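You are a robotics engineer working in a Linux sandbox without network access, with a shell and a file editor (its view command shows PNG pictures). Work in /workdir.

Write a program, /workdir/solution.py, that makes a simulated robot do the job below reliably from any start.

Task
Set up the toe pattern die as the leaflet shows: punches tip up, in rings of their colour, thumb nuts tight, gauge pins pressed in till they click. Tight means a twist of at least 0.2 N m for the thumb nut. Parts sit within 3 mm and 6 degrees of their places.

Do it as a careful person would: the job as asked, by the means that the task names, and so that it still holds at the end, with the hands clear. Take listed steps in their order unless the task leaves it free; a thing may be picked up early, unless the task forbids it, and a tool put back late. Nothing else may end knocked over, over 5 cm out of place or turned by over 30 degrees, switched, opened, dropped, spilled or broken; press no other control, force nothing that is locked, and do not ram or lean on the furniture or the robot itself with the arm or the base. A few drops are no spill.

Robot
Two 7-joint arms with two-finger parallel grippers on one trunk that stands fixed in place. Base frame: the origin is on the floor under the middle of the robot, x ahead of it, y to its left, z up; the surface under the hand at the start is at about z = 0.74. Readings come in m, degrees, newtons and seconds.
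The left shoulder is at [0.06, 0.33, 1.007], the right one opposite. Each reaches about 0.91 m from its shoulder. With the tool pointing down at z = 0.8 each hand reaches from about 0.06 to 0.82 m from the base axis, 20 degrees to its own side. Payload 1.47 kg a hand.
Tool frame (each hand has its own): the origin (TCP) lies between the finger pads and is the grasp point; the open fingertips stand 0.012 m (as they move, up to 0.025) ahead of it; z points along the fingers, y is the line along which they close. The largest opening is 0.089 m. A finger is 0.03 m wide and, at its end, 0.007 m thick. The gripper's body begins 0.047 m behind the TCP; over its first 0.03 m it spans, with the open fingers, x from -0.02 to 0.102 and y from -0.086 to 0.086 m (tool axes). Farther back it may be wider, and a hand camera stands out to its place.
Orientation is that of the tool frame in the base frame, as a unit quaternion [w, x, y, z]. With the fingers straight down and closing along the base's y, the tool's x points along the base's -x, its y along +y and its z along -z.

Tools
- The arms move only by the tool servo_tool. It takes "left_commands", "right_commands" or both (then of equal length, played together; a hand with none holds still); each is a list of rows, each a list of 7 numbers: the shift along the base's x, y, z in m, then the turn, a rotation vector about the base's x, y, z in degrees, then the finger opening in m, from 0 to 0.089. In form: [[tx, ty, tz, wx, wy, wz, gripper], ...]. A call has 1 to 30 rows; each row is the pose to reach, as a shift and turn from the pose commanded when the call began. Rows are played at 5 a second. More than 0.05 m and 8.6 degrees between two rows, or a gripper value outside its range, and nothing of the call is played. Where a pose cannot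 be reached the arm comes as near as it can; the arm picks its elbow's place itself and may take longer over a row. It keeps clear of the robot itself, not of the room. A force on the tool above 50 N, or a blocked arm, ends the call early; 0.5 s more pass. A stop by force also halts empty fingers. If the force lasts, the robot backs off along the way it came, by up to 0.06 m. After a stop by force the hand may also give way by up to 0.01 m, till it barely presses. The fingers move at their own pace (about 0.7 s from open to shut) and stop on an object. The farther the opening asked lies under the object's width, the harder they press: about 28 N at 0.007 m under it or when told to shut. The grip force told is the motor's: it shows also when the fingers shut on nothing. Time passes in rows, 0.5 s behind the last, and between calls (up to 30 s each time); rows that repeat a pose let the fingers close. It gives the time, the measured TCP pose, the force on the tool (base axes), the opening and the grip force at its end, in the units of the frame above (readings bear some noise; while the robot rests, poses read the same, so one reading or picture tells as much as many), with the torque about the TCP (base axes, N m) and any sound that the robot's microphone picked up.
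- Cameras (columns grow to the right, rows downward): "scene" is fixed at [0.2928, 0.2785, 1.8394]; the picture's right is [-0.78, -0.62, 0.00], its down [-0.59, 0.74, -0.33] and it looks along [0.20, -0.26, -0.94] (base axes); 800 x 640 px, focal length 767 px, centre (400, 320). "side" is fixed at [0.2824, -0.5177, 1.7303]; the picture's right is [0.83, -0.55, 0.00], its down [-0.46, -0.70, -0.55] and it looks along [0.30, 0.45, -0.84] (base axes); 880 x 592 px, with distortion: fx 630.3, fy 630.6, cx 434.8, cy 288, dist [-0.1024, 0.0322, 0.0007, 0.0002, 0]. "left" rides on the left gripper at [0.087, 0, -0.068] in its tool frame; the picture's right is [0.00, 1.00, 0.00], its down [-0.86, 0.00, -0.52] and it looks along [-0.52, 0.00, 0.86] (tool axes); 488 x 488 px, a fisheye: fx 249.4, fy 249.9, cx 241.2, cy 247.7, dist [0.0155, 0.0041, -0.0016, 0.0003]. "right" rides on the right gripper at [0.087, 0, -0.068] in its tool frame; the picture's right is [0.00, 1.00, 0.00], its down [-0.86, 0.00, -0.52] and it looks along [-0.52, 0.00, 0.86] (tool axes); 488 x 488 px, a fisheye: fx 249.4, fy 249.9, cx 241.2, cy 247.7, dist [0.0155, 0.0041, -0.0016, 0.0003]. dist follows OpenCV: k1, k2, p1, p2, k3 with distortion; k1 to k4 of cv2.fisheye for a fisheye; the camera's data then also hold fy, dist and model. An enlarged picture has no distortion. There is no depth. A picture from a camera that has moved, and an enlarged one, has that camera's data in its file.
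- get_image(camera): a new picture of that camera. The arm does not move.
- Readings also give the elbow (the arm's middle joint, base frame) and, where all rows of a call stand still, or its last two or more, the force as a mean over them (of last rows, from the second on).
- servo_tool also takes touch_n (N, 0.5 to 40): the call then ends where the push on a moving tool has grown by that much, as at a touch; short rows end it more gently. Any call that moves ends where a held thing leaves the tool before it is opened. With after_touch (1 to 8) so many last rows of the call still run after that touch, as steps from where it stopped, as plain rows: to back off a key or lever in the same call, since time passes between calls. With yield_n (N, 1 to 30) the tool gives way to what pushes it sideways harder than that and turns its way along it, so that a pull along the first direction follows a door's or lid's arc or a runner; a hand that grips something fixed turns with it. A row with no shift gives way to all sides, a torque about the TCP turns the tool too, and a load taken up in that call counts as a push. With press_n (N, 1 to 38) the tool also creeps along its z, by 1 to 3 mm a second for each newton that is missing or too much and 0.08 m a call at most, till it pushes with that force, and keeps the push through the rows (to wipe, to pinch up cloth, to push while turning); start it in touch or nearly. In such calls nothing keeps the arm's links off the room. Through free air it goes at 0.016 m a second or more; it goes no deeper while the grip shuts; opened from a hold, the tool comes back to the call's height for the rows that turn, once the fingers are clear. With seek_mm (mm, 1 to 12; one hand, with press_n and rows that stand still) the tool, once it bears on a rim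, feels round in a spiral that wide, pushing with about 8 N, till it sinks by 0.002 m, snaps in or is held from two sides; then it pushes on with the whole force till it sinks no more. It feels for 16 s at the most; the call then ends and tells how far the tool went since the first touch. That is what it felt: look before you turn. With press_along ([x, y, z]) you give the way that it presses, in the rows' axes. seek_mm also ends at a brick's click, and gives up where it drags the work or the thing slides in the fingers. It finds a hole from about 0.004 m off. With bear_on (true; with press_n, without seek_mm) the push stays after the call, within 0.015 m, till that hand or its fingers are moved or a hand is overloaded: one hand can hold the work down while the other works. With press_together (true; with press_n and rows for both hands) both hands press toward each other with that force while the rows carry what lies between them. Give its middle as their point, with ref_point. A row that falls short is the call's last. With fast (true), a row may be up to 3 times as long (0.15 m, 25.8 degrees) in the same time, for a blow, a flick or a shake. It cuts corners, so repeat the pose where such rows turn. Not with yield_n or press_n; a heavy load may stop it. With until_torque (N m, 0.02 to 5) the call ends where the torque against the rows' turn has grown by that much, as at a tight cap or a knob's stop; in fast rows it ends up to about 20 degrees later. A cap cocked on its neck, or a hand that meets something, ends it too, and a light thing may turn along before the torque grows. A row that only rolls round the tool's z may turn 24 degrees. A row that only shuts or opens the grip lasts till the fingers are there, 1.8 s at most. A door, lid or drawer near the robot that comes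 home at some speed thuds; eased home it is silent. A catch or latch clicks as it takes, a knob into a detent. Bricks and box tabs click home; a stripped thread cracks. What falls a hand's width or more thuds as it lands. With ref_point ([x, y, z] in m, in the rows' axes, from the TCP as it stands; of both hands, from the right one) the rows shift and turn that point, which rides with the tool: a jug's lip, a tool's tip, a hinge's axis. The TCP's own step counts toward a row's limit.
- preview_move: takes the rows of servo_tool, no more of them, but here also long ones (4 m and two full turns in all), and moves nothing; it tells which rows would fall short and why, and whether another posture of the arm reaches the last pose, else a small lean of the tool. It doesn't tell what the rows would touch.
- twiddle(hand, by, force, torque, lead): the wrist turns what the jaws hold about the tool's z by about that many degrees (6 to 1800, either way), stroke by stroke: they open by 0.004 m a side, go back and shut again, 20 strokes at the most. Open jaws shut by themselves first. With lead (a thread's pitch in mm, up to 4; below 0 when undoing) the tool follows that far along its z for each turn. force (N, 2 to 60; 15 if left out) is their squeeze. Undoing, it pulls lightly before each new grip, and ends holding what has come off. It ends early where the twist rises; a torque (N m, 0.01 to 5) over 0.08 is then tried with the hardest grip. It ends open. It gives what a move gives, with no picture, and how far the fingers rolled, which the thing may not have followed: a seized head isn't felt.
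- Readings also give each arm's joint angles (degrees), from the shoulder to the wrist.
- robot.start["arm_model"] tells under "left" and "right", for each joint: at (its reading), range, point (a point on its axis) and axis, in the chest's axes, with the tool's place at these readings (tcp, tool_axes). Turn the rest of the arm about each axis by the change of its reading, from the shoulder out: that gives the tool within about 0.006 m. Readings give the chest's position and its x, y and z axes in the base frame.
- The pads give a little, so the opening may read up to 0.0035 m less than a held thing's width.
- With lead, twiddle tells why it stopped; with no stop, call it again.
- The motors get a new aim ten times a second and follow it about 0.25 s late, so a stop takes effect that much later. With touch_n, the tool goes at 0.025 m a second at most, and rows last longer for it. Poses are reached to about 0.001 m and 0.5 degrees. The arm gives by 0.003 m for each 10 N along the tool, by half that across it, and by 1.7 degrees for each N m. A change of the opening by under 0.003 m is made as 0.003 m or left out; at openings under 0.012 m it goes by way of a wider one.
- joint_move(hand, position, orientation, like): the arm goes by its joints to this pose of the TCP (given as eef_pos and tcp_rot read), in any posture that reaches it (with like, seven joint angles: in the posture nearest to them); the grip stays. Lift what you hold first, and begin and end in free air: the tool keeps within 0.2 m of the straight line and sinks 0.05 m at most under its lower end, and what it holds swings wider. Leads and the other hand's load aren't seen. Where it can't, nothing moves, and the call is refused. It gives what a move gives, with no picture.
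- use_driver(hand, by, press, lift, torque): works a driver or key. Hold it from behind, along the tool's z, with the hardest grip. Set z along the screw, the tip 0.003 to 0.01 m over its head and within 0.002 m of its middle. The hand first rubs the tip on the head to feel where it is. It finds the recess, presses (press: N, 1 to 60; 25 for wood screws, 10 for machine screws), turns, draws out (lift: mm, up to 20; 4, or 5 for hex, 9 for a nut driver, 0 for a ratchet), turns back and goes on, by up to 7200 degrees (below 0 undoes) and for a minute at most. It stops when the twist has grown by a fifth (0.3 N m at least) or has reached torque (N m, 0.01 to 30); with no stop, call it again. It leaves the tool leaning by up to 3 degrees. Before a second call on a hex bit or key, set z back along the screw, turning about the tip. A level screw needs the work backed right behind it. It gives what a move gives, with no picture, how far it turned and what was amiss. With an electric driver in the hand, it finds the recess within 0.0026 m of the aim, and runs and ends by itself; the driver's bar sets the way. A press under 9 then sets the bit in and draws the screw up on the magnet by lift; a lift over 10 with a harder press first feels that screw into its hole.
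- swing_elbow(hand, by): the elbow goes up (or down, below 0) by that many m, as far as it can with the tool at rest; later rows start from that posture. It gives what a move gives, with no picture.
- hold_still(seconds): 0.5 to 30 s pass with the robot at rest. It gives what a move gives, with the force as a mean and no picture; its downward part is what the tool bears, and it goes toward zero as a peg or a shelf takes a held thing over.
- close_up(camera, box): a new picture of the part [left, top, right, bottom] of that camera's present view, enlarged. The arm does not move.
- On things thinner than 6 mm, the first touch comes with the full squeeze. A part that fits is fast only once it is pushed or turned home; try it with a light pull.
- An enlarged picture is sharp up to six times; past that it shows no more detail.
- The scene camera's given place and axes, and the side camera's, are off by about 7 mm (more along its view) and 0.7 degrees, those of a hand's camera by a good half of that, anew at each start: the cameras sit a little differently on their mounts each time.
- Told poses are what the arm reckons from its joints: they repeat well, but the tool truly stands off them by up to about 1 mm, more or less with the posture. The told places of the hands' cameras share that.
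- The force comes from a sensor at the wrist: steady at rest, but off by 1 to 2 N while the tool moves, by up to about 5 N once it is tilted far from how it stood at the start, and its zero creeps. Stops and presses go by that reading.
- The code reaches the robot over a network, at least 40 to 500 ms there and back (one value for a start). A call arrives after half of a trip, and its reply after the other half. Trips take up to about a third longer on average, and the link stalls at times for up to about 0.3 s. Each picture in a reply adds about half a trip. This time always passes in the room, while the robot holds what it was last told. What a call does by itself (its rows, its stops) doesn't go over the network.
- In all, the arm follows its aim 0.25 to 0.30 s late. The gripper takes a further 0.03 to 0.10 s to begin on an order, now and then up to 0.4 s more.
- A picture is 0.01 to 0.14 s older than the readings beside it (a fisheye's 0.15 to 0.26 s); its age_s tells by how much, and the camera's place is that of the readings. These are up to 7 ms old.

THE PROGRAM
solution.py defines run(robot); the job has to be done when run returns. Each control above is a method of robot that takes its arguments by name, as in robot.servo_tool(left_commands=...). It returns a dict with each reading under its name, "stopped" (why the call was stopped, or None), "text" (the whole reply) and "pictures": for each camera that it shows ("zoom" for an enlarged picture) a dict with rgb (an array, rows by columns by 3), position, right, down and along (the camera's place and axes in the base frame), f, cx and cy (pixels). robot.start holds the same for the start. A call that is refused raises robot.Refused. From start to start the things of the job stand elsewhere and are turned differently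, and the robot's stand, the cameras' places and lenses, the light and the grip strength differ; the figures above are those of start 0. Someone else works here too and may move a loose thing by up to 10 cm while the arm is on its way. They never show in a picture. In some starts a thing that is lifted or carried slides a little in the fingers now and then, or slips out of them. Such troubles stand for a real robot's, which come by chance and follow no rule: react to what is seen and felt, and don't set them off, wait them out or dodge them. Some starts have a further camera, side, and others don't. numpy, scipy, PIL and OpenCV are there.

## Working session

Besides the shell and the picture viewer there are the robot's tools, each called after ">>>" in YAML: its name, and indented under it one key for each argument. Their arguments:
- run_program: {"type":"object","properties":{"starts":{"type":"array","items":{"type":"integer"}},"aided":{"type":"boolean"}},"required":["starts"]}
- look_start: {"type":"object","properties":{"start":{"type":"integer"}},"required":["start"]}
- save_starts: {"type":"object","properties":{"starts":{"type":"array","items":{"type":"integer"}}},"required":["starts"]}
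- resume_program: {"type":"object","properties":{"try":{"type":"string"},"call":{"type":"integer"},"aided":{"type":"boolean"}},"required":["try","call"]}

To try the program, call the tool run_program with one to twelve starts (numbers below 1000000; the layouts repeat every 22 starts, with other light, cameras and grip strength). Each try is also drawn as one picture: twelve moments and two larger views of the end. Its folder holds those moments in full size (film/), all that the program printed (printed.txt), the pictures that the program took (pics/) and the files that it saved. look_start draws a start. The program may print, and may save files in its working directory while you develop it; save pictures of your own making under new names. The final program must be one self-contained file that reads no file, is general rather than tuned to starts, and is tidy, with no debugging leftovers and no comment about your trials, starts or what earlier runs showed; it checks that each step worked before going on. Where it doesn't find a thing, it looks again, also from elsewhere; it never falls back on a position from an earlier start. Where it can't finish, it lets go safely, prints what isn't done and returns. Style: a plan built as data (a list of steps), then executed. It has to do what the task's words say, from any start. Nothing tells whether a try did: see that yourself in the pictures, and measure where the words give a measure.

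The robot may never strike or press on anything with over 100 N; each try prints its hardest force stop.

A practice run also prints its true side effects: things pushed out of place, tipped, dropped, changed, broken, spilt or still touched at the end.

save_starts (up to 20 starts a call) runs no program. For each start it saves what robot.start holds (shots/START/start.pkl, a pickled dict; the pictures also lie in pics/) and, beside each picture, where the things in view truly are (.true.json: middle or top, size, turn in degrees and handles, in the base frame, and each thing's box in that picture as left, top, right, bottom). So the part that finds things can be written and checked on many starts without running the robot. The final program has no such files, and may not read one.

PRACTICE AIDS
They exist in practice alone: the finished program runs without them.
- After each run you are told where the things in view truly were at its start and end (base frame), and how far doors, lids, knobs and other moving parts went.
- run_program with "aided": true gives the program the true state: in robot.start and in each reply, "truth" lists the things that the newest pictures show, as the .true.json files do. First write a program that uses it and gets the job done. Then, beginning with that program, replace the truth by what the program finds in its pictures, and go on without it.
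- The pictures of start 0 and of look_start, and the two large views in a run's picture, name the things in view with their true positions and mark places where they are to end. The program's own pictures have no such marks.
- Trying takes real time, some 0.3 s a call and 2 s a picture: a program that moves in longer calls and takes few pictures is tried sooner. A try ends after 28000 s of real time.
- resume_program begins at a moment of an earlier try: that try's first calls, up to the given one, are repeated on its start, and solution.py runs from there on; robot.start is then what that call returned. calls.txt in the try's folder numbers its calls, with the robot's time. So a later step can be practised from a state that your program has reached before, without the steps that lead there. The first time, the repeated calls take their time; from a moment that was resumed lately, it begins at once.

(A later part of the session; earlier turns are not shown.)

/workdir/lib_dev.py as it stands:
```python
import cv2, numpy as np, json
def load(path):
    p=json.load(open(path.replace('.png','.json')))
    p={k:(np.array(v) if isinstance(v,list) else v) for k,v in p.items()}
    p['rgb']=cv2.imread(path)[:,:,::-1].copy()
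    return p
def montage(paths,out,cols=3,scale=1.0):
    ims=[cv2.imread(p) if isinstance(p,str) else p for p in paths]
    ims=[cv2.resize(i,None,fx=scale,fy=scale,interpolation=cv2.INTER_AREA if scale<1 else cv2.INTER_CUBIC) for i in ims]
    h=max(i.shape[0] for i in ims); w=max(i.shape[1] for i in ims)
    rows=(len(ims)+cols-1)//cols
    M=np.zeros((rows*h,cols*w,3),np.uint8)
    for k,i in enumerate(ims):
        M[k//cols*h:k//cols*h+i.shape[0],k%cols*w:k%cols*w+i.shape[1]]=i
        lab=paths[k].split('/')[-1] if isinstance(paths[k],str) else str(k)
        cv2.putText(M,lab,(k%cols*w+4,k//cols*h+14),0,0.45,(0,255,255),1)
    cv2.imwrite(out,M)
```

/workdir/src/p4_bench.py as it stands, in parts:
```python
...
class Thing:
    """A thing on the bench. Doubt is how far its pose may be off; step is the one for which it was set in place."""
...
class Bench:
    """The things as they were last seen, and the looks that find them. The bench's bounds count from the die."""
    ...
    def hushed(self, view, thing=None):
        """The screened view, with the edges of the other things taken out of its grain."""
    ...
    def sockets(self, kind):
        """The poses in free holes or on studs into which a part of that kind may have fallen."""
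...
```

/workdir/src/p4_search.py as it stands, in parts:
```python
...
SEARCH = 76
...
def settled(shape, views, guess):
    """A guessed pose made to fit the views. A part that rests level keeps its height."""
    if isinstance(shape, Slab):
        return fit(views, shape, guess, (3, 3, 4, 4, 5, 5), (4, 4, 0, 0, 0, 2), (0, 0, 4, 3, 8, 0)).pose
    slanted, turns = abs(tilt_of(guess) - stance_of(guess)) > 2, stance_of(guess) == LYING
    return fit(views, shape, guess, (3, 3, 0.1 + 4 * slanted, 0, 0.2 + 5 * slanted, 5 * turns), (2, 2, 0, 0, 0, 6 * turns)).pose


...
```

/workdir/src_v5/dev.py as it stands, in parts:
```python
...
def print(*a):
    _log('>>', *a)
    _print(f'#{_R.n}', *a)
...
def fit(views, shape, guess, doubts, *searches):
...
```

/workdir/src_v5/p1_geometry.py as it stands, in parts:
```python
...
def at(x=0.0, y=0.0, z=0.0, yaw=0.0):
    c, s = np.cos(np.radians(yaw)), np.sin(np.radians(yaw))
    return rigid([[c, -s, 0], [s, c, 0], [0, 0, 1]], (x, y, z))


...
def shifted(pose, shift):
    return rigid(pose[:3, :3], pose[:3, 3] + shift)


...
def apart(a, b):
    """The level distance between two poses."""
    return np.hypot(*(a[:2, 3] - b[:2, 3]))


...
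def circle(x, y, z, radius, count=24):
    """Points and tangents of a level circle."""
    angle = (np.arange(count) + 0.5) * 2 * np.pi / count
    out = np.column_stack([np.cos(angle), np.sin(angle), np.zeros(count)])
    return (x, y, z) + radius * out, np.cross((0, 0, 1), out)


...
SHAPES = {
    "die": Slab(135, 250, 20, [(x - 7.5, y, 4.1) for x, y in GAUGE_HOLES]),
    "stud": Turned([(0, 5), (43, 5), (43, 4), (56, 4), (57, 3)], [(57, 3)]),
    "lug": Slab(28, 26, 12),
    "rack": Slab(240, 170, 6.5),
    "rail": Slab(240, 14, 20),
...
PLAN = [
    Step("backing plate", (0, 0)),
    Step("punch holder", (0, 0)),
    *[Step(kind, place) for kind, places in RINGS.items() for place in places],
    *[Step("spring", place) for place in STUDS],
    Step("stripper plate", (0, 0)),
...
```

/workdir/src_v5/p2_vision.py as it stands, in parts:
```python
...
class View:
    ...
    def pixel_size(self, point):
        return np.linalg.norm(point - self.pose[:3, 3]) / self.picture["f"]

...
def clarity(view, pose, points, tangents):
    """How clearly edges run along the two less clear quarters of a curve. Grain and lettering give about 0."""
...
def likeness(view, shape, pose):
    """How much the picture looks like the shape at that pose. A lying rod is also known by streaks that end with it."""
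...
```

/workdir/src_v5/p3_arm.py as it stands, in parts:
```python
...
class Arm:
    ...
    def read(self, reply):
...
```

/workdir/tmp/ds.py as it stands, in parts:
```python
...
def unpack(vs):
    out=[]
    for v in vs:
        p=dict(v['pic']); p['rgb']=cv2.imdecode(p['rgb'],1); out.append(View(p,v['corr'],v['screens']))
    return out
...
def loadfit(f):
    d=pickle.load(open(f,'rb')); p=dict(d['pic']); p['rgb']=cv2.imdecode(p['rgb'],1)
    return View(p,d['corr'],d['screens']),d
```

>>> run_program:
  starts: [2024,2025,2026,2027]
  aided: true

```text
start 2024: the program ran to its end; ended at 1677 s after 752 calls; force stops 0; side effects: none; picture: runs/030_start2024/film.png
truly, at the start (base frame, m): backing plate middle [0.619, 0.324, 0.762], turned -63.0 degrees; punch holder middle [0.699, 0.365, 0.769], turned -63.0 degrees; stripper plate middle [0.539, 0.283, 0.763], turned -63.0 degrees; large punch middle [0.57, -0.307, 0.765], turned -90.0 degrees; medium punch middle [0.53, -0.227, 0.765], turned -90.0 degrees; medium punch middle [0.57, -0.347, 0.765], turned -90.0 degrees; medium punch middle [0.61, -0.267, 0.765], turned -90.0 degrees; medium punch middle [0.53, -0.387, 0.765], turned -90.0 degrees; small punch middle [0.53, -0.267, 0.765], turned -90.0 degrees; small punch middle [0.53, -0.307, 0.765], turned -90.0 degrees; small punch middle [0.53, -0.347, 0.765], turned -90.0 degrees; small punch middle [0.57, -0.227, 0.765], turned -90.0 degrees; small punch middle [0.57, -0.267, 0.765], turned -90.0 degrees; small punch middle [0.57, -0.387, 0.765], turned -90.0 degrees; urethane spring middle [0.72, 0.017, 0.748], turned 61.0 degrees; urethane spring middle [0.685, -0.157, 0.748], turned 120.0 degrees
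truly, at the end (base frame, m): backing plate middle [0.618, -0.01, 0.762], turned -90.0 degrees; punch holder middle [0.617, -0.011, 0.773], turned -90.0 degrees; stripper plate middle [0.617, -0.01, 0.801], turned -90.0 degrees; large punch middle [0.617, -0.011, 0.784], turned -85.0 degrees; medium punch middle [0.636, -0.011, 0.784], turned -74.0 degrees; medium punch middle [0.617, 0.027, 0.784], turned -59.0 degrees; medium punch middle [0.616, -0.049, 0.784], turned -61.0 degrees; medium punch middle [0.597, -0.011, 0.784], turned -46.0 degrees; small punch middle [0.63, 0.009, 0.784], turned -61.0 degrees; small punch middle [0.617, 0.046, 0.784], turned 0.0 degrees; small punch middle [0.616, -0.067, 0.784], turned 0.0 degrees; small punch middle [0.631, -0.031, 0.784], turned -30.0 degrees; small punch middle [0.603, 0.009, 0.784], turned -15.0 degrees; small punch middle [0.603, -0.031, 0.784], turned -61.0 degrees; urethane spring middle [0.617, 0.072, 0.79], turned 90.0 degrees; thumb nut middle [0.617, 0.072, 0.812], turned -125.0 degrees
#389 Setback: FORCED drop of the thumb nut at [677.0, -461.0, 763.0]
#418 found thumb nut [686.0, -471.0, 749.0] tilt 0
#479 Setback: the thumb nut does not go in
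#520 Setback: the fingers met something beside the thumb nut
#586 Setback: FORCED drop of the gauge pin at [604.0, -217.0, 774.0]
#599 found gauge pin [582.0, -233.0, 764.0] tilt 86
#607 Setback: the gauge pin slipped out of the fingers
#621 found gauge pin [482.0, -57.0, 746.0] tilt 85
#673 Setback: FORCED drop of the gauge pin at [611.0, -386.0, 773.0]
#686 found gauge pin [666.0, -379.0, 746.0] tilt 85
#752 DONE t=1677

start 2025: the program ran to its end; ended at 2586 s after 1061 calls; force stops 0; side effects: none; picture: runs/030_start2025/film.png
truly, at the start (base frame, m): backing plate middle [0.688, 0.283, 0.762], turned -100.0 degrees; punch holder middle [0.776, 0.267, 0.769], turned -100.0 degrees; stripper plate middle [0.599, 0.299, 0.763], turned -100.0 degrees; large punch middle [0.622, -0.311, 0.765], turned -90.0 degrees; medium punch middle [0.581, -0.231, 0.765], turned -90.0 degrees; medium punch middle [0.622, -0.351, 0.765], turned -90.0 degrees; medium punch middle [0.661, -0.27, 0.765], turned -90.0 degrees; medium punch middle [0.582, -0.391, 0.765], turned -90.0 degrees; small punch middle [0.581, -0.271, 0.765], turned -90.0 degrees; small punch middle [0.582, -0.311, 0.765], turned -90.0 degrees; small punch middle [0.582, -0.351, 0.765], turned -90.0 degrees; small punch middle [0.621, -0.231, 0.765], turned -90.0 degrees; small punch middle [0.621, -0.271, 0.765], turned -90.0 degrees; small punch middle [0.622, -0.391, 0.765], turned -90.0 degrees; urethane spring middle [0.427, -0.242, 0.748], turned -50.0 degrees; urethane spring middle [0.709, -0.44, 0.748], turned -103.0 degrees
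truly, at the end (base frame, m): backing plate middle [0.667, -0.06, 0.762], turned 90.0 degrees; punch holder middle [0.666, -0.061, 0.773], turned 90.0 degrees; stripper plate middle [0.667, -0.06, 0.801], turned 90.0 degrees; large punch middle [0.667, -0.061, 0.784], turned -60.0 degrees; medium punch middle [0.685, -0.061, 0.784], turned -90.0 degrees; medium punch middle [0.666, -0.023, 0.784], turned -56.0 degrees; medium punch middle [0.666, -0.098, 0.784], turned -78.0 degrees; medium punch middle [0.647, -0.061, 0.784], turned -75.0 degrees; small punch middle [0.681, -0.041, 0.784], turned -57.0 degrees; small punch middle [0.666, -0.004, 0.784], turned 0.0 degrees; small punch middle [0.666, -0.118, 0.784], turned -1.0 degrees; small punch middle [0.652, -0.041, 0.784], turned -29.0 degrees; small punch middle [0.68, -0.081, 0.784], turned -15.0 degrees; small punch middle [0.652, -0.081, 0.784], turned -55.0 degrees; urethane spring middle [0.667, 0.022, 0.79], turned -5.0 degrees; urethane spring middle [0.667, -0.142, 0.79], turned -173.0 degrees
#341 Setback: FORCED drop of the spring at [679.0, -305.0, 789.0]
#355 found spring [693.0, -304.0, 748.0] tilt 0
#402 Setback: FORCED drop of the thumb nut at [690.0, -84.0, 825.0]
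#415 found thumb nut [713.0, -75.0, 774.0] tilt 90
#450 Setback: the fingers missed the thumb nut
#465 found thumb nut [462.0, -24.0, 749.0] tilt 0
#527 Setback: FORCED drop of the gauge pin at [689.0, -176.0, 819.0]
#685 found gauge pin [783.0, -90.0, 745.0] tilt 85
#685 Setback: the hands cannot get at the gauge pin
#697 found gauge pin [783.0, -91.0, 745.0] tilt 84
#697 Setback: the hands cannot get at the gauge pin
#724 found gauge pin [783.0, -91.0, 745.0] tilt 85
#724 Setback: the hands cannot get at the gauge pin
#751 found gauge pin [834.0, -27.0, 746.0] tilt 94
#751 Setback: the hands cannot get at the gauge pin
#779 found gauge pin [776.0, -84.0, 747.0] tilt 97
#779 Setback: the hands cannot get at the gauge pin
#811 found gauge pin [788.0, -86.0, 746.0] tilt 85
#811 Setback: the hands cannot get at the gauge pin
#1055 Giving up: the gauge pin cannot be found
#1061 ENDED at step 18 t=2586

start 2026: the program ran to its end; ended at 1153 s after 545 calls; force stops 0; side effects: none; picture: runs/030_start2026/film.png
truly, at the start (base frame, m): backing plate middle [0.545, 0.348, 0.762], turned -76.0 degrees; punch holder middle [0.633, 0.37, 0.769], turned -76.0 degrees; stripper plate middle [0.458, 0.326, 0.763], turned -76.0 degrees; large punch middle [0.556, -0.178, 0.765], turned -87.0 degrees; medium punch middle [0.512, -0.1, 0.765], turned -87.0 degrees; medium punch middle [0.559, -0.218, 0.765], turned -87.0 degrees; medium punch middle [0.594, -0.136, 0.765], turned -87.0 degrees; medium punch middle [0.521, -0.26, 0.765], turned -87.0 degrees; small punch middle [0.514, -0.14, 0.765], turned -87.0 degrees; small punch middle [0.517, -0.18, 0.765], turned -87.0 degrees; small punch middle [0.519, -0.22, 0.765], turned -87.0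 degrees; small punch middle [0.552, -0.098, 0.765], turned -87.0 degrees; small punch middle [0.554, -0.138, 0.765], turned -87.0 degrees; small punch middle [0.561, -0.258, 0.765], turned -87.0 degrees; urethane spring middle [0.722, 0.212, 0.748], turned 119.0 degrees; urethane spring middle [0.428, 0.11, 0.748], turned -137.0 degrees
truly, at the end (base frame, m): backing plate middle [0.617, 0.09, 0.762], turned -90.0 degrees; punch holder middle [0.618, 0.09, 0.773], turned -90.0 degrees; stripper plate middle [0.458, 0.326, 0.763], turned -76.0 degrees; large punch middle [0.618, 0.09, 0.784], turned -75.0 degrees; medium punch middle [0.636, 0.089, 0.784], turned -105.0 degrees; medium punch middle [0.618, 0.128, 0.784], turned -60.0 degrees; medium punch middle [0.618, 0.051, 0.784], turned -75.0 degrees; medium punch middle [0.599, 0.09, 0.784], turned -60.0 degrees; small punch middle [0.514, -0.14, 0.765], turned -87.0 degrees; small punch middle [0.517, -0.18, 0.765], turned -87.0 degrees; small punch middle [0.519, -0.22, 0.765], turned -87.0 degrees; small punch middle [0.618, 0.147, 0.784], turned -135.0 degrees; small punch middle [0.554, -0.138, 0.765], turned -87.0 degrees; small punch middle [0.561, -0.258, 0.765], turned -87.0 degrees; urethane spring middle [0.722, 0.212, 0.748], turned 119.0 degrees; urethane spring middle [0.428, 0.11, 0.748], turned -137.0 degrees
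#202 Setback: the small punch is not where it should be
#279 found small punch [584.0, 223.0, 744.0] tilt 90
#279 Setback: the hands cannot get at the small punch
#542 Giving up: the small punch cannot be found
#545 ENDED at step 7 t=1153

start 2027: the program ran to its end; ended at 2309 s after 859 calls; force stops 0; side effects: none; picture: runs/030_start2027/film.png
truly, at the start (base frame, m): backing plate middle [0.754, 0.374, 0.762], turned -79.0 degrees; punch holder middle [0.842, 0.391, 0.769], turned -79.0 degrees; stripper plate middle [0.665, 0.356, 0.763], turned -79.0 degrees; large punch middle [0.565, -0.202, 0.765], turned -84.0 degrees; medium punch middle [0.518, -0.126, 0.765], turned -84.0 degrees; medium punch middle [0.569, -0.242, 0.765], turned -84.0 degrees; medium punch middle [0.601, -0.158, 0.765], turned -84.0 degrees; medium punch middle [0.533, -0.285, 0.765], turned -84.0 degrees; small punch middle [0.521, -0.166, 0.765], turned -84.0 degrees; small punch middle [0.525, -0.206, 0.765], turned -84.0 degrees; small punch middle [0.529, -0.246, 0.765], turned -84.0 degrees; small punch middle [0.557, -0.122, 0.765], turned -84.0 degrees; small punch middle [0.561, -0.162, 0.765], turned -84.0 degrees; small punch middle [0.573, -0.281, 0.765], turned -84.0 degrees; urethane spring middle [0.702, -0.385, 0.748], turned -83.0 degrees; urethane spring middle [0.627, -0.371, 0.748], turned -36.0 degrees
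truly, at the end (base frame, m): backing plate middle [0.667, 0.04, 0.762], turned -90.0 degrees; punch holder middle [0.668, 0.04, 0.773], turned -90.0 degrees; stripper plate middle [0.667, 0.041, 0.801], turned -90.0 degrees; large punch middle [0.668, 0.04, 0.784], turned -75.0 degrees; medium punch middle [0.687, 0.041, 0.784], turned -77.0 degrees; medium punch middle [0.668, 0.078, 0.784], turned -57.0 degrees; medium punch middle [0.668, 0.003, 0.784], turned -74.0 degrees; medium punch middle [0.649, 0.041, 0.784], turned -60.0 degrees; small punch middle [0.668, -0.016, 0.784], turned -14.0 degrees; small punch middle [0.682, 0.02, 0.784], turned -29.0 degrees; small punch middle [0.682, 0.061, 0.784], turned -60.0 degrees; small punch middle [0.668, 0.098, 0.784], turned -135.0 degrees; small punch middle [0.654, 0.02, 0.784], turned -71.0 degrees; small punch middle [0.654, 0.06, 0.784], turned -31.0 degrees; urethane spring middle [0.667, -0.042, 0.79], turned -36.0 degrees; urethane spring middle [0.667, 0.123, 0.79], turned 0.0 degrees
#342 Setback: FORCED drop of the spring at [682.0, -92.0, 803.0]
#356 found spring [637.0, -153.0, 748.0] tilt 0
#430 Setback: FORCED drop of the thumb nut at [760.0, -146.0, 760.0]
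#444 found thumb nut [762.0, -144.0, 749.0] tilt 0
#483 Setback: FORCED drop of the gauge pin at [716.0, 83.0, 776.0]
#496 found gauge pin [799.0, 152.0, 746.0] tilt 86
#496 Setback: the hands cannot get at the gauge pin
#508 found gauge pin [799.0, 152.0, 746.0] tilt 85
#508 Setback: the hands cannot get at the gauge pin
#520 found gauge pin [800.0, 152.0, 746.0] tilt 85
#520 Setback: the hands cannot get at the gauge pin
#596 found gauge pin [799.0, 151.0, 745.0] tilt 85
#596 Setback: the hands cannot get at the gauge pin
#856 Giving up: the gauge pin cannot be found
#859 ENDED at step 18 t=2309
```

```bash
cd /workdir; n=$(grep -n "not where it should be" runs/030_start2026/log.txt | head -1 | cut -d: -f1); sed -n "$((n-32)),$((n+45))p" runs/030_start2026/log.txt | grep -v "aim err" | cut -c1-200
```

```text
  #185 t357 servo l 6 {'touch_n': 5} p[551.9, -96.9, 793.4] g19.6 F[-0.2, -0.3, -0.5] j[18, 52, 33, 76, -30, 59, 14] ey0.22 
  #186 t359 servo l 3  p[551.8, -96.9, 793.5] g8.1 F[-0.3, -0.4, -0.5] j[18, 51, 33, 76, -30, 59, 14] ey0.22 
  #187 t360 servo l 3  p[552.3, -97.4, 815.2] g8.1 F[-0.2, -0.6, -0.5] j[18, 50, 34, 76, -29, 62, 13] ey0.22 
  #188 t367 servo l 30  p[618.0, 145.5, 865.0] g8.1 F[-0.6, -0.6, -0.7] j[-18, 37, 47, 94, -30, 61, -53] ey0.36 
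  #189 t369 servo l 4  p[617.8, 146.2, 852.1] g8.1 F[-0.5, -0.3, -0.2] j[-18, 38, 46, 95, -31, 60, -52] ey0.36 
  #190 close_up {'camera': 'left', 'box': [172, 219, 289, 368]}
    f0190_129_small_punch sup 0.69/129 at [617.63, 146.66, 803.35] yaw -90.31 d [-1.0, 0.04, -0.57, -0.67, 1.28, 0.0]
  #191 close_up {'camera': 'left', 'box': [161, 30, 302, 307]}
    f0191_130_punch_holder sup 1.00/337 at [617.33, 90.58, 764.41] yaw -0.55 d [-0.14, 1.98, 0.41, 0.03, -0.02, -0.3]
  -- let_down target [617.88, 147.58, 764.44] drop 0.0 att [-90.7, 1.2, 0.5] hold [-0.06, -0.09, 48.18, -166.2, 69.04, -2.02]
  #192 t372 servo l 5 {'touch_n': 6} p[617.4, 148.8, 835.3] g8.1 F[0.2, -0.4, -0.6] j[-19, 39, 45, 97, -32, 56, -52] ey0.37 
  #193 t373 servo l 3  p[617.5, 148.8, 834.2] g8.1 F[-0.1, -0.5, -0.4] j[-19, 39, 45, 97, -32, 56, -52] ey0.37 
  #194 t376 servo l 10 {'touch_n': 5} p[617.7, 148.4, 812.8] g8.1 F[-0.1, -0.6, -0.5] j[-18, 41, 44, 98, -33, 54, -52] ey0.37 
  #195 t378 servo l 3  p[617.7, 148.4, 812.8] g12.9 F[-0.4, -0.3, -0.5] j[-18, 41, 44, 98, -33, 54, -52] ey0.37 
  #196 t379 servo l 4  p[617.2, 148.3, 857.6] g12.9 F[-0.5, -0.3, -0.4] j[-20, 37, 46, 96, -30, 58, -54] ey0.36 
  #197 close_up {'camera': 'left', 'box': [174, 180, 294, 319]}
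    f0197_131_small_punch sup 0.52/141 at [617.84, 145.91, 766.4] yaw -45.24 d [-0.12, 0.31, 2.4, -0.54, 0.18, 0.0]
  #198 t381 servo l 1  p[617.4, 148.8, 873.9] g12.9 F[-0.4, -0.7, -0.8] j[-20, 36, 47, 95, -28, 60, -55] ey0.36 
  #199 t383 servo l 8  p[615.6, 147.4, 873.8] g12.9 F[-0.4, -0.4, -0.6] j[-15, 32, 40, 96, -24, 58, -17] ey0.35 
  #200 close_up {'camera': 'left', 'box': [189, 184, 275, 293]}
    f0200_132_small_punch sup 0.51/136 at [618.87, 146.81, 765.7] yaw -45.24 d [-0.04, 1.67, 1.7, 0.26, -0.46, 0.0]
  #201 t387 servo l 13  p[619.3, 147.5, 873.5] g12.9 F[-0.2, -0.6, -0.3] j[-24, 41, 54, 93, -35, 64, -91] ey0.38 
  #202 close_up {'camera': 'left', 'box': [196, 185, 280, 294]}
    f0202_133_small_punch sup 0.52/136 at [617.12, 146.74, 765.91] yaw -45.24 d [-1.22, 0.39, 1.91, -0.23, -0.15, 0.0]
>> Setback: the small punch is not where it should be
  #203 t389 servo l 3  p[619.2, 147.5, 873.4] g17.8 F[-0.3, -0.4, -0.2] j[-24, 41, 54, 93, -35, 64, -91] ey0.38 
  #204 t390 servo r 3  p[459.7, -230.9, 1039.7] g88.8 F[0.4, 0.2, -0.2] j[-6, -36, 21, 146, 9, 38, 8] ey-0.29 
  #205 t393 servo l 8  p[617.6, 145.4, 900.0] g88.4 F[-0.4, -0.6, -0.5] j[-20, 35, 49, 92, -29, 65, -62] ey0.36 
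  #206 close_up {'camera': 'left', 'box': [122, 115, 329, 302]}
  #207 t398 servo l 20  p[617.4, 145.9, 900.4] g88.4 F[-0.5, -0.5, -0.6] j[0, 27, 22, 93, -11, 61, 83] ey0.31 
  #208 t400 servo l 6  p[618.0, 145.7, 900.0] g88.4 F[-0.1, -0.4, -0.2] j[3, 27, 18, 93, -9, 61, 105] ey0.30 
  #209 close_up {'camera': 'left', 'box': [122, 114, 329, 302]}
  -- sighting small punch 0.37 at [587.3, 219.5, 748.5] tilt 117 yaw -175
  -- sighting small punch 0.23 at [601.7, 69.6, 802.0] tilt 0 yaw -0
  -- sighting small punch 0.21 at [598.7, 85.3, 817.8] tilt 0 yaw -0
  #210 t409 servo l 9  p[587.0, 219.9, 900.0] g88.4 F[0.0, -0.6, -0.4] j[-11, 18, 25, 107, -9, 56, 56] ey0.33 
  #211 close_up {'camera': 'left', 'box': [190, 163, 284, 264]}
  #212 t415 servo l 20  p[587.2, 219.4, 899.8] g88.4 F[0.2, -0.2, -0.8] j[-31, 24, 49, 106, -20, 58, -92] ey0.37 
  #213 t417 servo l 6  p[586.8, 219.4, 899.6] g88.4 F[-0.1, -0.4, -0.5] j[-35, 26, 54, 106, -24, 60, -113] ey0.39 
  #214 close_up {'camera': 'left', 'box': [189, 163, 284, 264]}
  -- sighting small punch 0.09 at [587.3, 219.5, 748.5] tilt 117 yaw -175
  -- sighting small punch 0.03 at [589.4, 221.7, 749.5] tilt 64 yaw 5
  #215 t420 servo l 8  p[601.7, 69.8, 899.6] g88.4 F[-0.5, -0.3, -0.4] j[-12, 39, 51, 87, -32, 68, -110] ey0.33 
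  #216 close_up {'camera': 'left', 'box': [193, 165, 282, 262]}
  #217 t426 servo l 20  p[601.7, 69.6, 900.7] g88.4 F[0.4, -0.2, -0.2] j[7, 30, 23, 89, -12, 62, 34] ey0.29 
  #218 t428 servo l 6  p[601.7, 70.0, 900.6] g88.4 F[0.0, -0.4, -0.6] j[10, 29, 18, 89, -10, 62, 56] ey0.28 
  #219 close_up {'camera': 'left', 'box': [194, 165, 283, 261]}
  -- sighting small punch 0.01 at [603.3, 70.5, 802.0] tilt 0 yaw 0
  #220 t431 servo l 4  p[598.6, 84.8, 900.2] g88.4 F[-0.1, -0.2, -0.4] j[9, 27, 18, 92, -9, 61, 56] ey0.28 
  #221 close_up {'camera': 'left', 'box': [193, 164, 282, 261]}
  #222 t436 servo l 20  p[599.2, 84.9, 900.0] g88.4 F[0.1, -0.5, -0.5] j[-11, 35, 46, 90, -27, 65, -89] ey0.33 
  #223 t438 servo l 6  p[599.4, 85.2, 899.9] g88.4 F[-0.2, -0.3, -0.3] j[-14, 37, 50, 90, -30, 66, -111] ey0.34 
  #224 close_up {'camera': 'left', 'box': [193, 163, 283, 261]}
  -- sighting small punch 0.03 at [599.3, 84.1, 817.8] tilt 0 yaw -0
  #225 t441 servo l 5  p[629.4, 105.6, 899.8] g88.4 F[-0.4, -0.6, -0.4] j[-13, 40, 48, 84, -31, 68, -112] ey0.34 
  #226 close_up {'camera': 'left', 'box': [192, 164, 283, 262]}
  #227 t446 servo l 20  p[629.6, 105.2, 899.6] g88.4 F[-0.1, -0.1, -0.8] j[5, 32, 20, 85, -11, 64, 33] ey0.29 
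  #228 t448 servo l 6  p[629.6, 105.7, 899.7] g88.4 F[-0.1, -0.6, -0.2] j[9, 31, 16, 85, -9, 63, 55] ey0.28 
  #229 close_up {'camera': 'left', 'box': [192, 164, 283, 262]}
  -- sighting small punch -0.01 at [627.2, 105.8, 799.7] tilt 22 yaw -144
```

```bash
cd /workdir && export OMP_NUM_THREADS=1 && python3 - <<'E'
exec(open('tmp/ds.py').read())
R='runs/030_start2026/'
ims=[cv2.imread(glob.glob(R+f'f{n:04d}_*.jpg')[0]) for n in (197,200,202)]
raw=[np.ascontiguousarray(loadfit(glob.glob(R+f'f{n:04d}_*.pkl')[0])[0].picture['rgb'][...,::-1]) for n in (197,200,202)]
f=lambda L:np.hstack([cv2.resize(i,(420,488)) for i in L])
cv2.imwrite('tmp/a.png',np.vstack([f(ims),f(raw)]))
E
```

```text
(no output)
```

View /workdir/tmp/a.png

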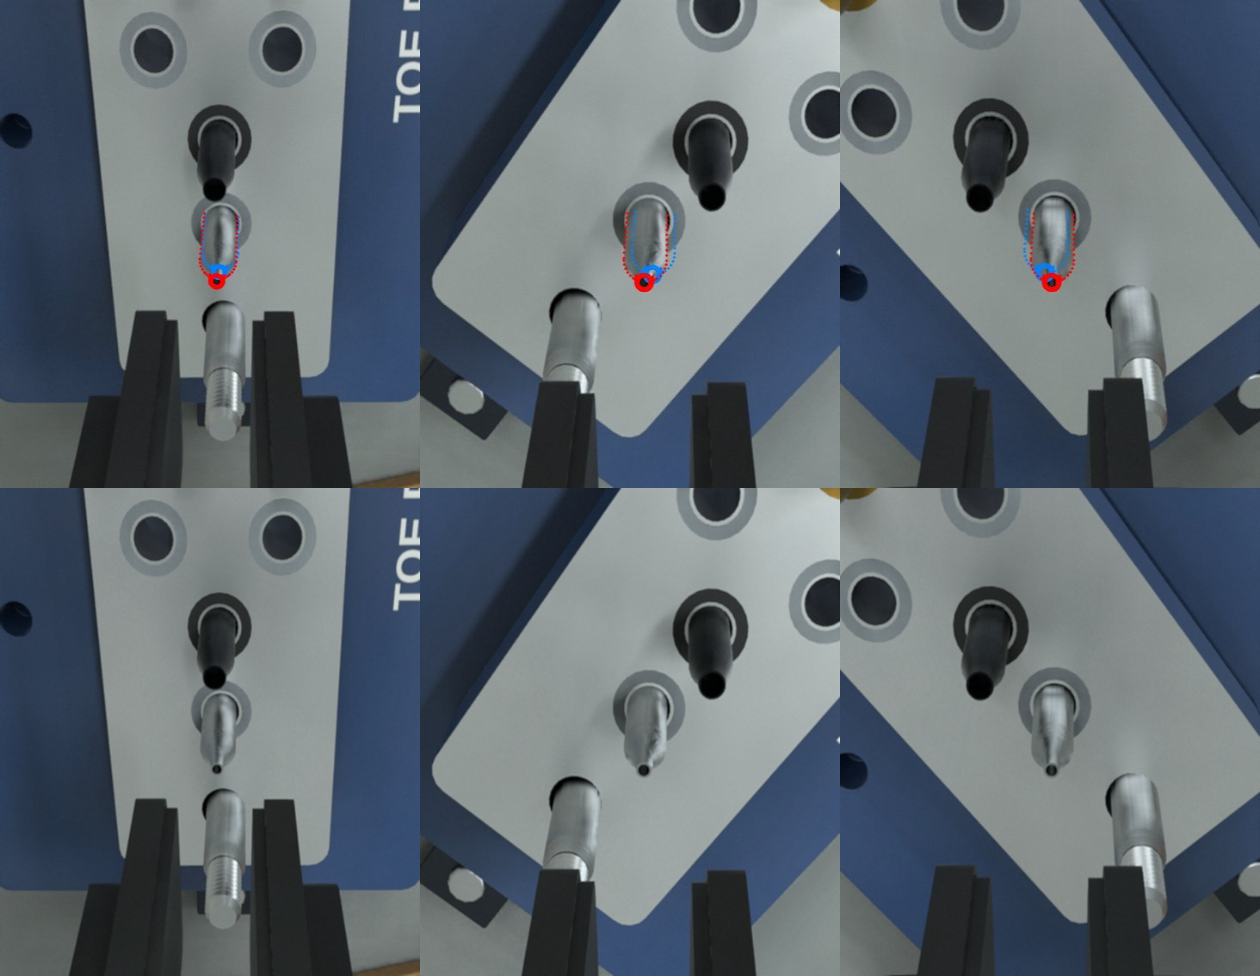

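```bash
cd /workdir && export OMP_NUM_THREADS=1 && cat > tmp/conf.py <<'E'
exec(open('tmp/ds.py').read())
from multiprocessing import Pool
def one(f):
    v,d=loadfit(f)
    if tuple(d['doubts'][:3])!=(0.7,0.7,4) : return None
    sh=SHAPES[d['kind']]; g=d['guess']
    if abs(g[2,3]-764)>0.5: return None
    p=fit([v],sh,g,d['doubts'],*d['searches'])
    tip=lambda pose: clarity(v,pose,*circle(0,0,40,sh.circles[0][1],64))
    out=[(p.support,likeness(v,sh,p.pose),p.pose[2,3]-764,tip(p.pose))]
    # empty places next to it
    for dx,dy in ((14,0),(-14,0),(0,14),(0,-14),(14,20),(-14,-20),(14,-20),(-14,20)):
        q=fit([v],sh,shifted(g,(dx,dy,0)),d['doubts'],*d['searches'])
        if q.shown>60: out.append((q.support,likeness(v,sh,q.pose),0,tip(q.pose)))
    return f,d['kind'],out
if __name__=='__main__':
    F=sorted(glob.glob('runs/02[3-9]_*/f*small_punch.pkl')+glob.glob('runs/03*/f*small_punch.pkl'))
    with Pool(2) as p: R=[r for r in p.map(one,F,chunksize=20) if r]
    pickle.dump(R,open('tmp/conf.pkl','wb'))
    P=np.array([r[2][0] for r in R]); N=np.array([o for r in R for o in r[2][1:]])
    print(len(P),'pos',np.percentile(P,[0,1,3,10,50,97,100],axis=0).round(2).T); print(len(N),'neg',np.percentile(N,[50,75,90,95,99],axis=0).round(2).T)
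    for r in R:
        if r[2][0][0]<0.58 or abs(r[2][0][2])>1.6: print(r[0][5:28],np.round(r[2][0],2))
E
time python3 tmp/conf.py
```

```text
96 pos [[  0.32   0.35   0.48   0.54   0.7    0.91   0.94]
 [ -0.16  -0.14   0.34   0.47   0.58   0.69   0.73]
 [-15.8  -15.75  -4.59  -1.64  -0.53   1.75   2.62]
 [ -0.24  -0.21  -0.08   0.23   0.43   0.86   0.87]]
552 neg [[ 0.32  0.38  0.43  0.46  0.62]
 [-0.    0.05  0.18  0.31  0.5 ]
 [ 0.    0.    0.    0.    0.  ]
 [-0.03  0.02  0.13  0.25  0.67]]
024_start1003/f0192_104 [0.69 0.61 2.62 0.43]
024_start1008/f0208_114 [ 0.55  0.41  0.1  -0.21]
026_start2002/f0344_143 [ 0.54  0.57 -1.17  0.27]
026_start2002/f0347_144 [ 0.56  0.55 -1.59  0.4 ]
026_start2002/f0521_344 [ 0.55  0.62 -1.23  0.47]
026_start2003/f0844_363 [ 0.58  0.54 -0.37  0.28]
026_start2007/f0326_132 [ 0.59  0.67 -1.69  0.53]
029_start2020/f0707_217 [ 0.5   0.55 -2.48  0.24]
029_start2020/f0710_218 [ 0.58  0.52 -3.05  0.24]
029_start2020/f0997_324 [ 3.200e-01 -1.000e-02 -1.575e+01 -1.000e-02]
029_start2020/f1000_325 [  0.41  -0.14 -15.8   -0.04]
029_start2020/f1002_326 [  0.36  -0.16 -13.3   -0.08]
029_start2020/f1150_378 [ 0.53  0.46 -2.93  0.23]
029_start2020/f1275_395 [ 0.58  0.67 -0.31  0.48]
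029_start2021/f0667_237 [ 0.72  0.59 -2.    0.37]
029_start2022/f0485_168 [ 0.75  0.58 -2.03  0.32]
030_start2024/f0226_138 [ 0.55  0.42 -0.47 -0.24]
030_start2026/f0197_131 [0.52 0.58 2.4  0.14]
030_start2026/f0200_132 [0.5  0.58 1.71 0.25]
030_start2026/f0202_133 [ 0.53  0.56  1.97 -0.05]
030_start2027/f0216_133 [ 0.53  0.61 -0.99  0.36]
030_start2027/f0219_134 [ 0.56  0.63 -2.76  0.46]
030_start2027/f0237_141 [0.58 0.46 0.12 0.17]
real	0m59.469s
user	1m34.047s
sys	0m6.564s
```

```bash
cd /workdir && export OMP_NUM_THREADS=1 && cat >> tmp/ds.py <<'E'
def loadlook(f):
    d=pickle.load(open(f,'rb')); b=Bench()
    for k,pose,doubt,placed in d['things']:
        t=Thing(k,pose,doubt); t.step=PLAN[0] if placed else None; b.things.append(t)
    d['bench']=b; d['views']=[b.hushed(v) for v in unpack(d['views'])]
    return d
E
python3 - <<'E'
exec(open('tmp/ds.py').read())
d=loadlook('runs/030_start2026/look0209.pkl'); b=d['bench']; V=d['views']; sh=SHAPES['small punch']
for p in b.sockets('small punch'):
    if apart(p,at(*d['place']))<SEARCH:
        q=settled(sh,V,p); 
        one=[fit([v],sh,p,(3,3,.1,0,.2,0),(3,3,0,0,0,0)) for v in V]
        print(np.round(p[:3,3],1),np.round(q[:3,3]-p[:3,3],1),[round(likeness(v,sh,q),2) for v in V],[(np.round(f.pose[:2,3]-p[:2,3],1),round(likeness(v,sh,f.pose),2)) for f,v in zip(one,V)])
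cv2.imwrite('tmp/a.png',np.hstack([v.picture['rgb'][...,::-1] for v in V]))
print([v.pixel_size(p[:3,3]) for v in V])
E
grep -n "f0[0-9]*_[0-9]*_die" runs/030_start2026/log.txt | head -20 | cut -c1-150
```

```text
[617.7 145.6 764. ] [0.4 2.1 0. ] [np.float64(0.34), np.float64(0.2)] [(array([0.4, 2.2]), np.float64(0.35)), (array([0.3, 2.1]), np.float64(0.2))]
[631.5 108.5 764. ] [-1.2 -2.5 -0. ] [np.float64(0.09), np.float64(-0.09)] [(array([-2.5, -1.6]), np.float64(0.16)), (array([-0.7, -2.5]), np.float64(-0.1))]
[603.5 108.7 764. ] [ 1.6 -2.6  0. ] [np.float64(-0.11), np.float64(-0.15)] [(array([-0.4, -0.8]), np.float64(0.15)), (array([ 3. , -3.6]), np.float64(-0.17))]
[np.float64(0.6058285021023732), np.float64(0.8757119221157392)]
12:    f0009_001_die sup 0.78/207 at [623.7, 94.5, 736.74] yaw -0.19 d [-0.3, 0.5, -3.26, 0.8, -0.11, -0.19]
13:    f0009_002_die sup 0.43/207 at [623.36, 115.86, 738.61] yaw -0.44 d [-0.64, -8.14, -1.39, -0.06, 0.16, -0.44]
14:    f0009_003_die sup 0.42/207 at [623.06, 73.83, 738.49] yaw -0.31 d [-0.94, 9.83, -1.51, 0.01, 0.17, -0.31]
29:    f0018_004_die sup 0.99/199 at [627.14, 91.3, 732.1] yaw -0.30 d [3.45, -3.19, -7.9, 0.16, 0.04, -0.1]
30:    f0018_005_die sup 0.98/188 at [623.9, 93.76, 731.83] yaw -0.22 d [0.2, -0.73, -8.17, -0.18, 0.09, -0.03]
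31:    f0018_006_die sup 0.95/188 at [621.55, 89.92, 731.84] yaw -0.22 d [-2.13, -4.58, -8.16, -0.13, -0.1, -0.02]
32:    f0018_007_die sup 0.99/188 at [626.15, 92.34, 731.61] yaw -0.35 d [2.46, -2.15, -8.39, -0.12, -0.09, -0.16]
33:    f0018_008_die sup 0.98/199 at [624.28, 91.0, 740.23] yaw -0.59 d [0.03, 0.11, 0.23, -0.03, -0.1, -0.06]
34:    f0018_009_die sup 0.98/188 at [624.49, 90.93, 739.97] yaw -0.51 d [0.24, 0.04, -0.03, -0.02, -0.07, 0.01]
35:    f0018_010_die sup 0.95/188 at [624.1, 90.9, 739.85] yaw -0.51 d [-0.16, 0.01, -0.15, -0.01, 0.08, 0.02]
36:    f0018_011_die sup 0.99/188 at [624.22, 90.7, 739.9] yaw -0.54 d [-0.04, -0.19, -0.09, 0.11, -0.27, -0.02]
51:    f0027_012_die sup 0.97/188 at [624.61, 91.46, 742.6] yaw -0.32 d [0.35, 0.58, 2.6, -0.07, 0.2, 0.2]
52:    f0027_013_die sup 0.98/188 at [622.11, 87.71, 743.18] yaw -0.35 d [-2.11, -3.19, 3.18, -0.32, -0.1, 0.18]
53:    f0027_014_die sup 0.85/199 at [626.54, 85.85, 743.32] yaw -0.30 d [2.34, -5.02, 3.32, 0.25, -0.28, 0.23]
54:    f0027_015_die sup 0.99/183 at [621.32, 87.1, 742.04] yaw -0.43 d [-2.9, -3.81, 2.04, -0.15, -0.11, 0.1]
55:    f0027_016_die sup 0.97/188 at [624.95, 88.55, 739.76] yaw -0.23 d [-0.02, -0.02, -0.24, 0.0, -0.03, 0.02]
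56:    f0027_017_die sup 0.98/188 at [624.96, 88.59, 740.22] yaw -0.25 d [0.0, 0.02, 0.22, -0.09, 0.0, -0.0]
57:    f0027_018_die sup 0.85/199 at [625.21, 88.53, 740.33] yaw -0.20 d [0.25, -0.04, 0.32, 0.12, -0.07, 0.05]
58:    f0027_019_die sup 0.99/188 at [624.92, 88.62, 740.08] yaw -0.25 d [-0.04, 0.05, 0.08, 0.04, -0.05, -0.01]
197:    f0062_084_die sup 0.99/102 at [624.5, 90.63, 739.72] yaw -0.52 d [-0.47, 2.05, -0.28, 0.04, 0.14, -0.27]
```

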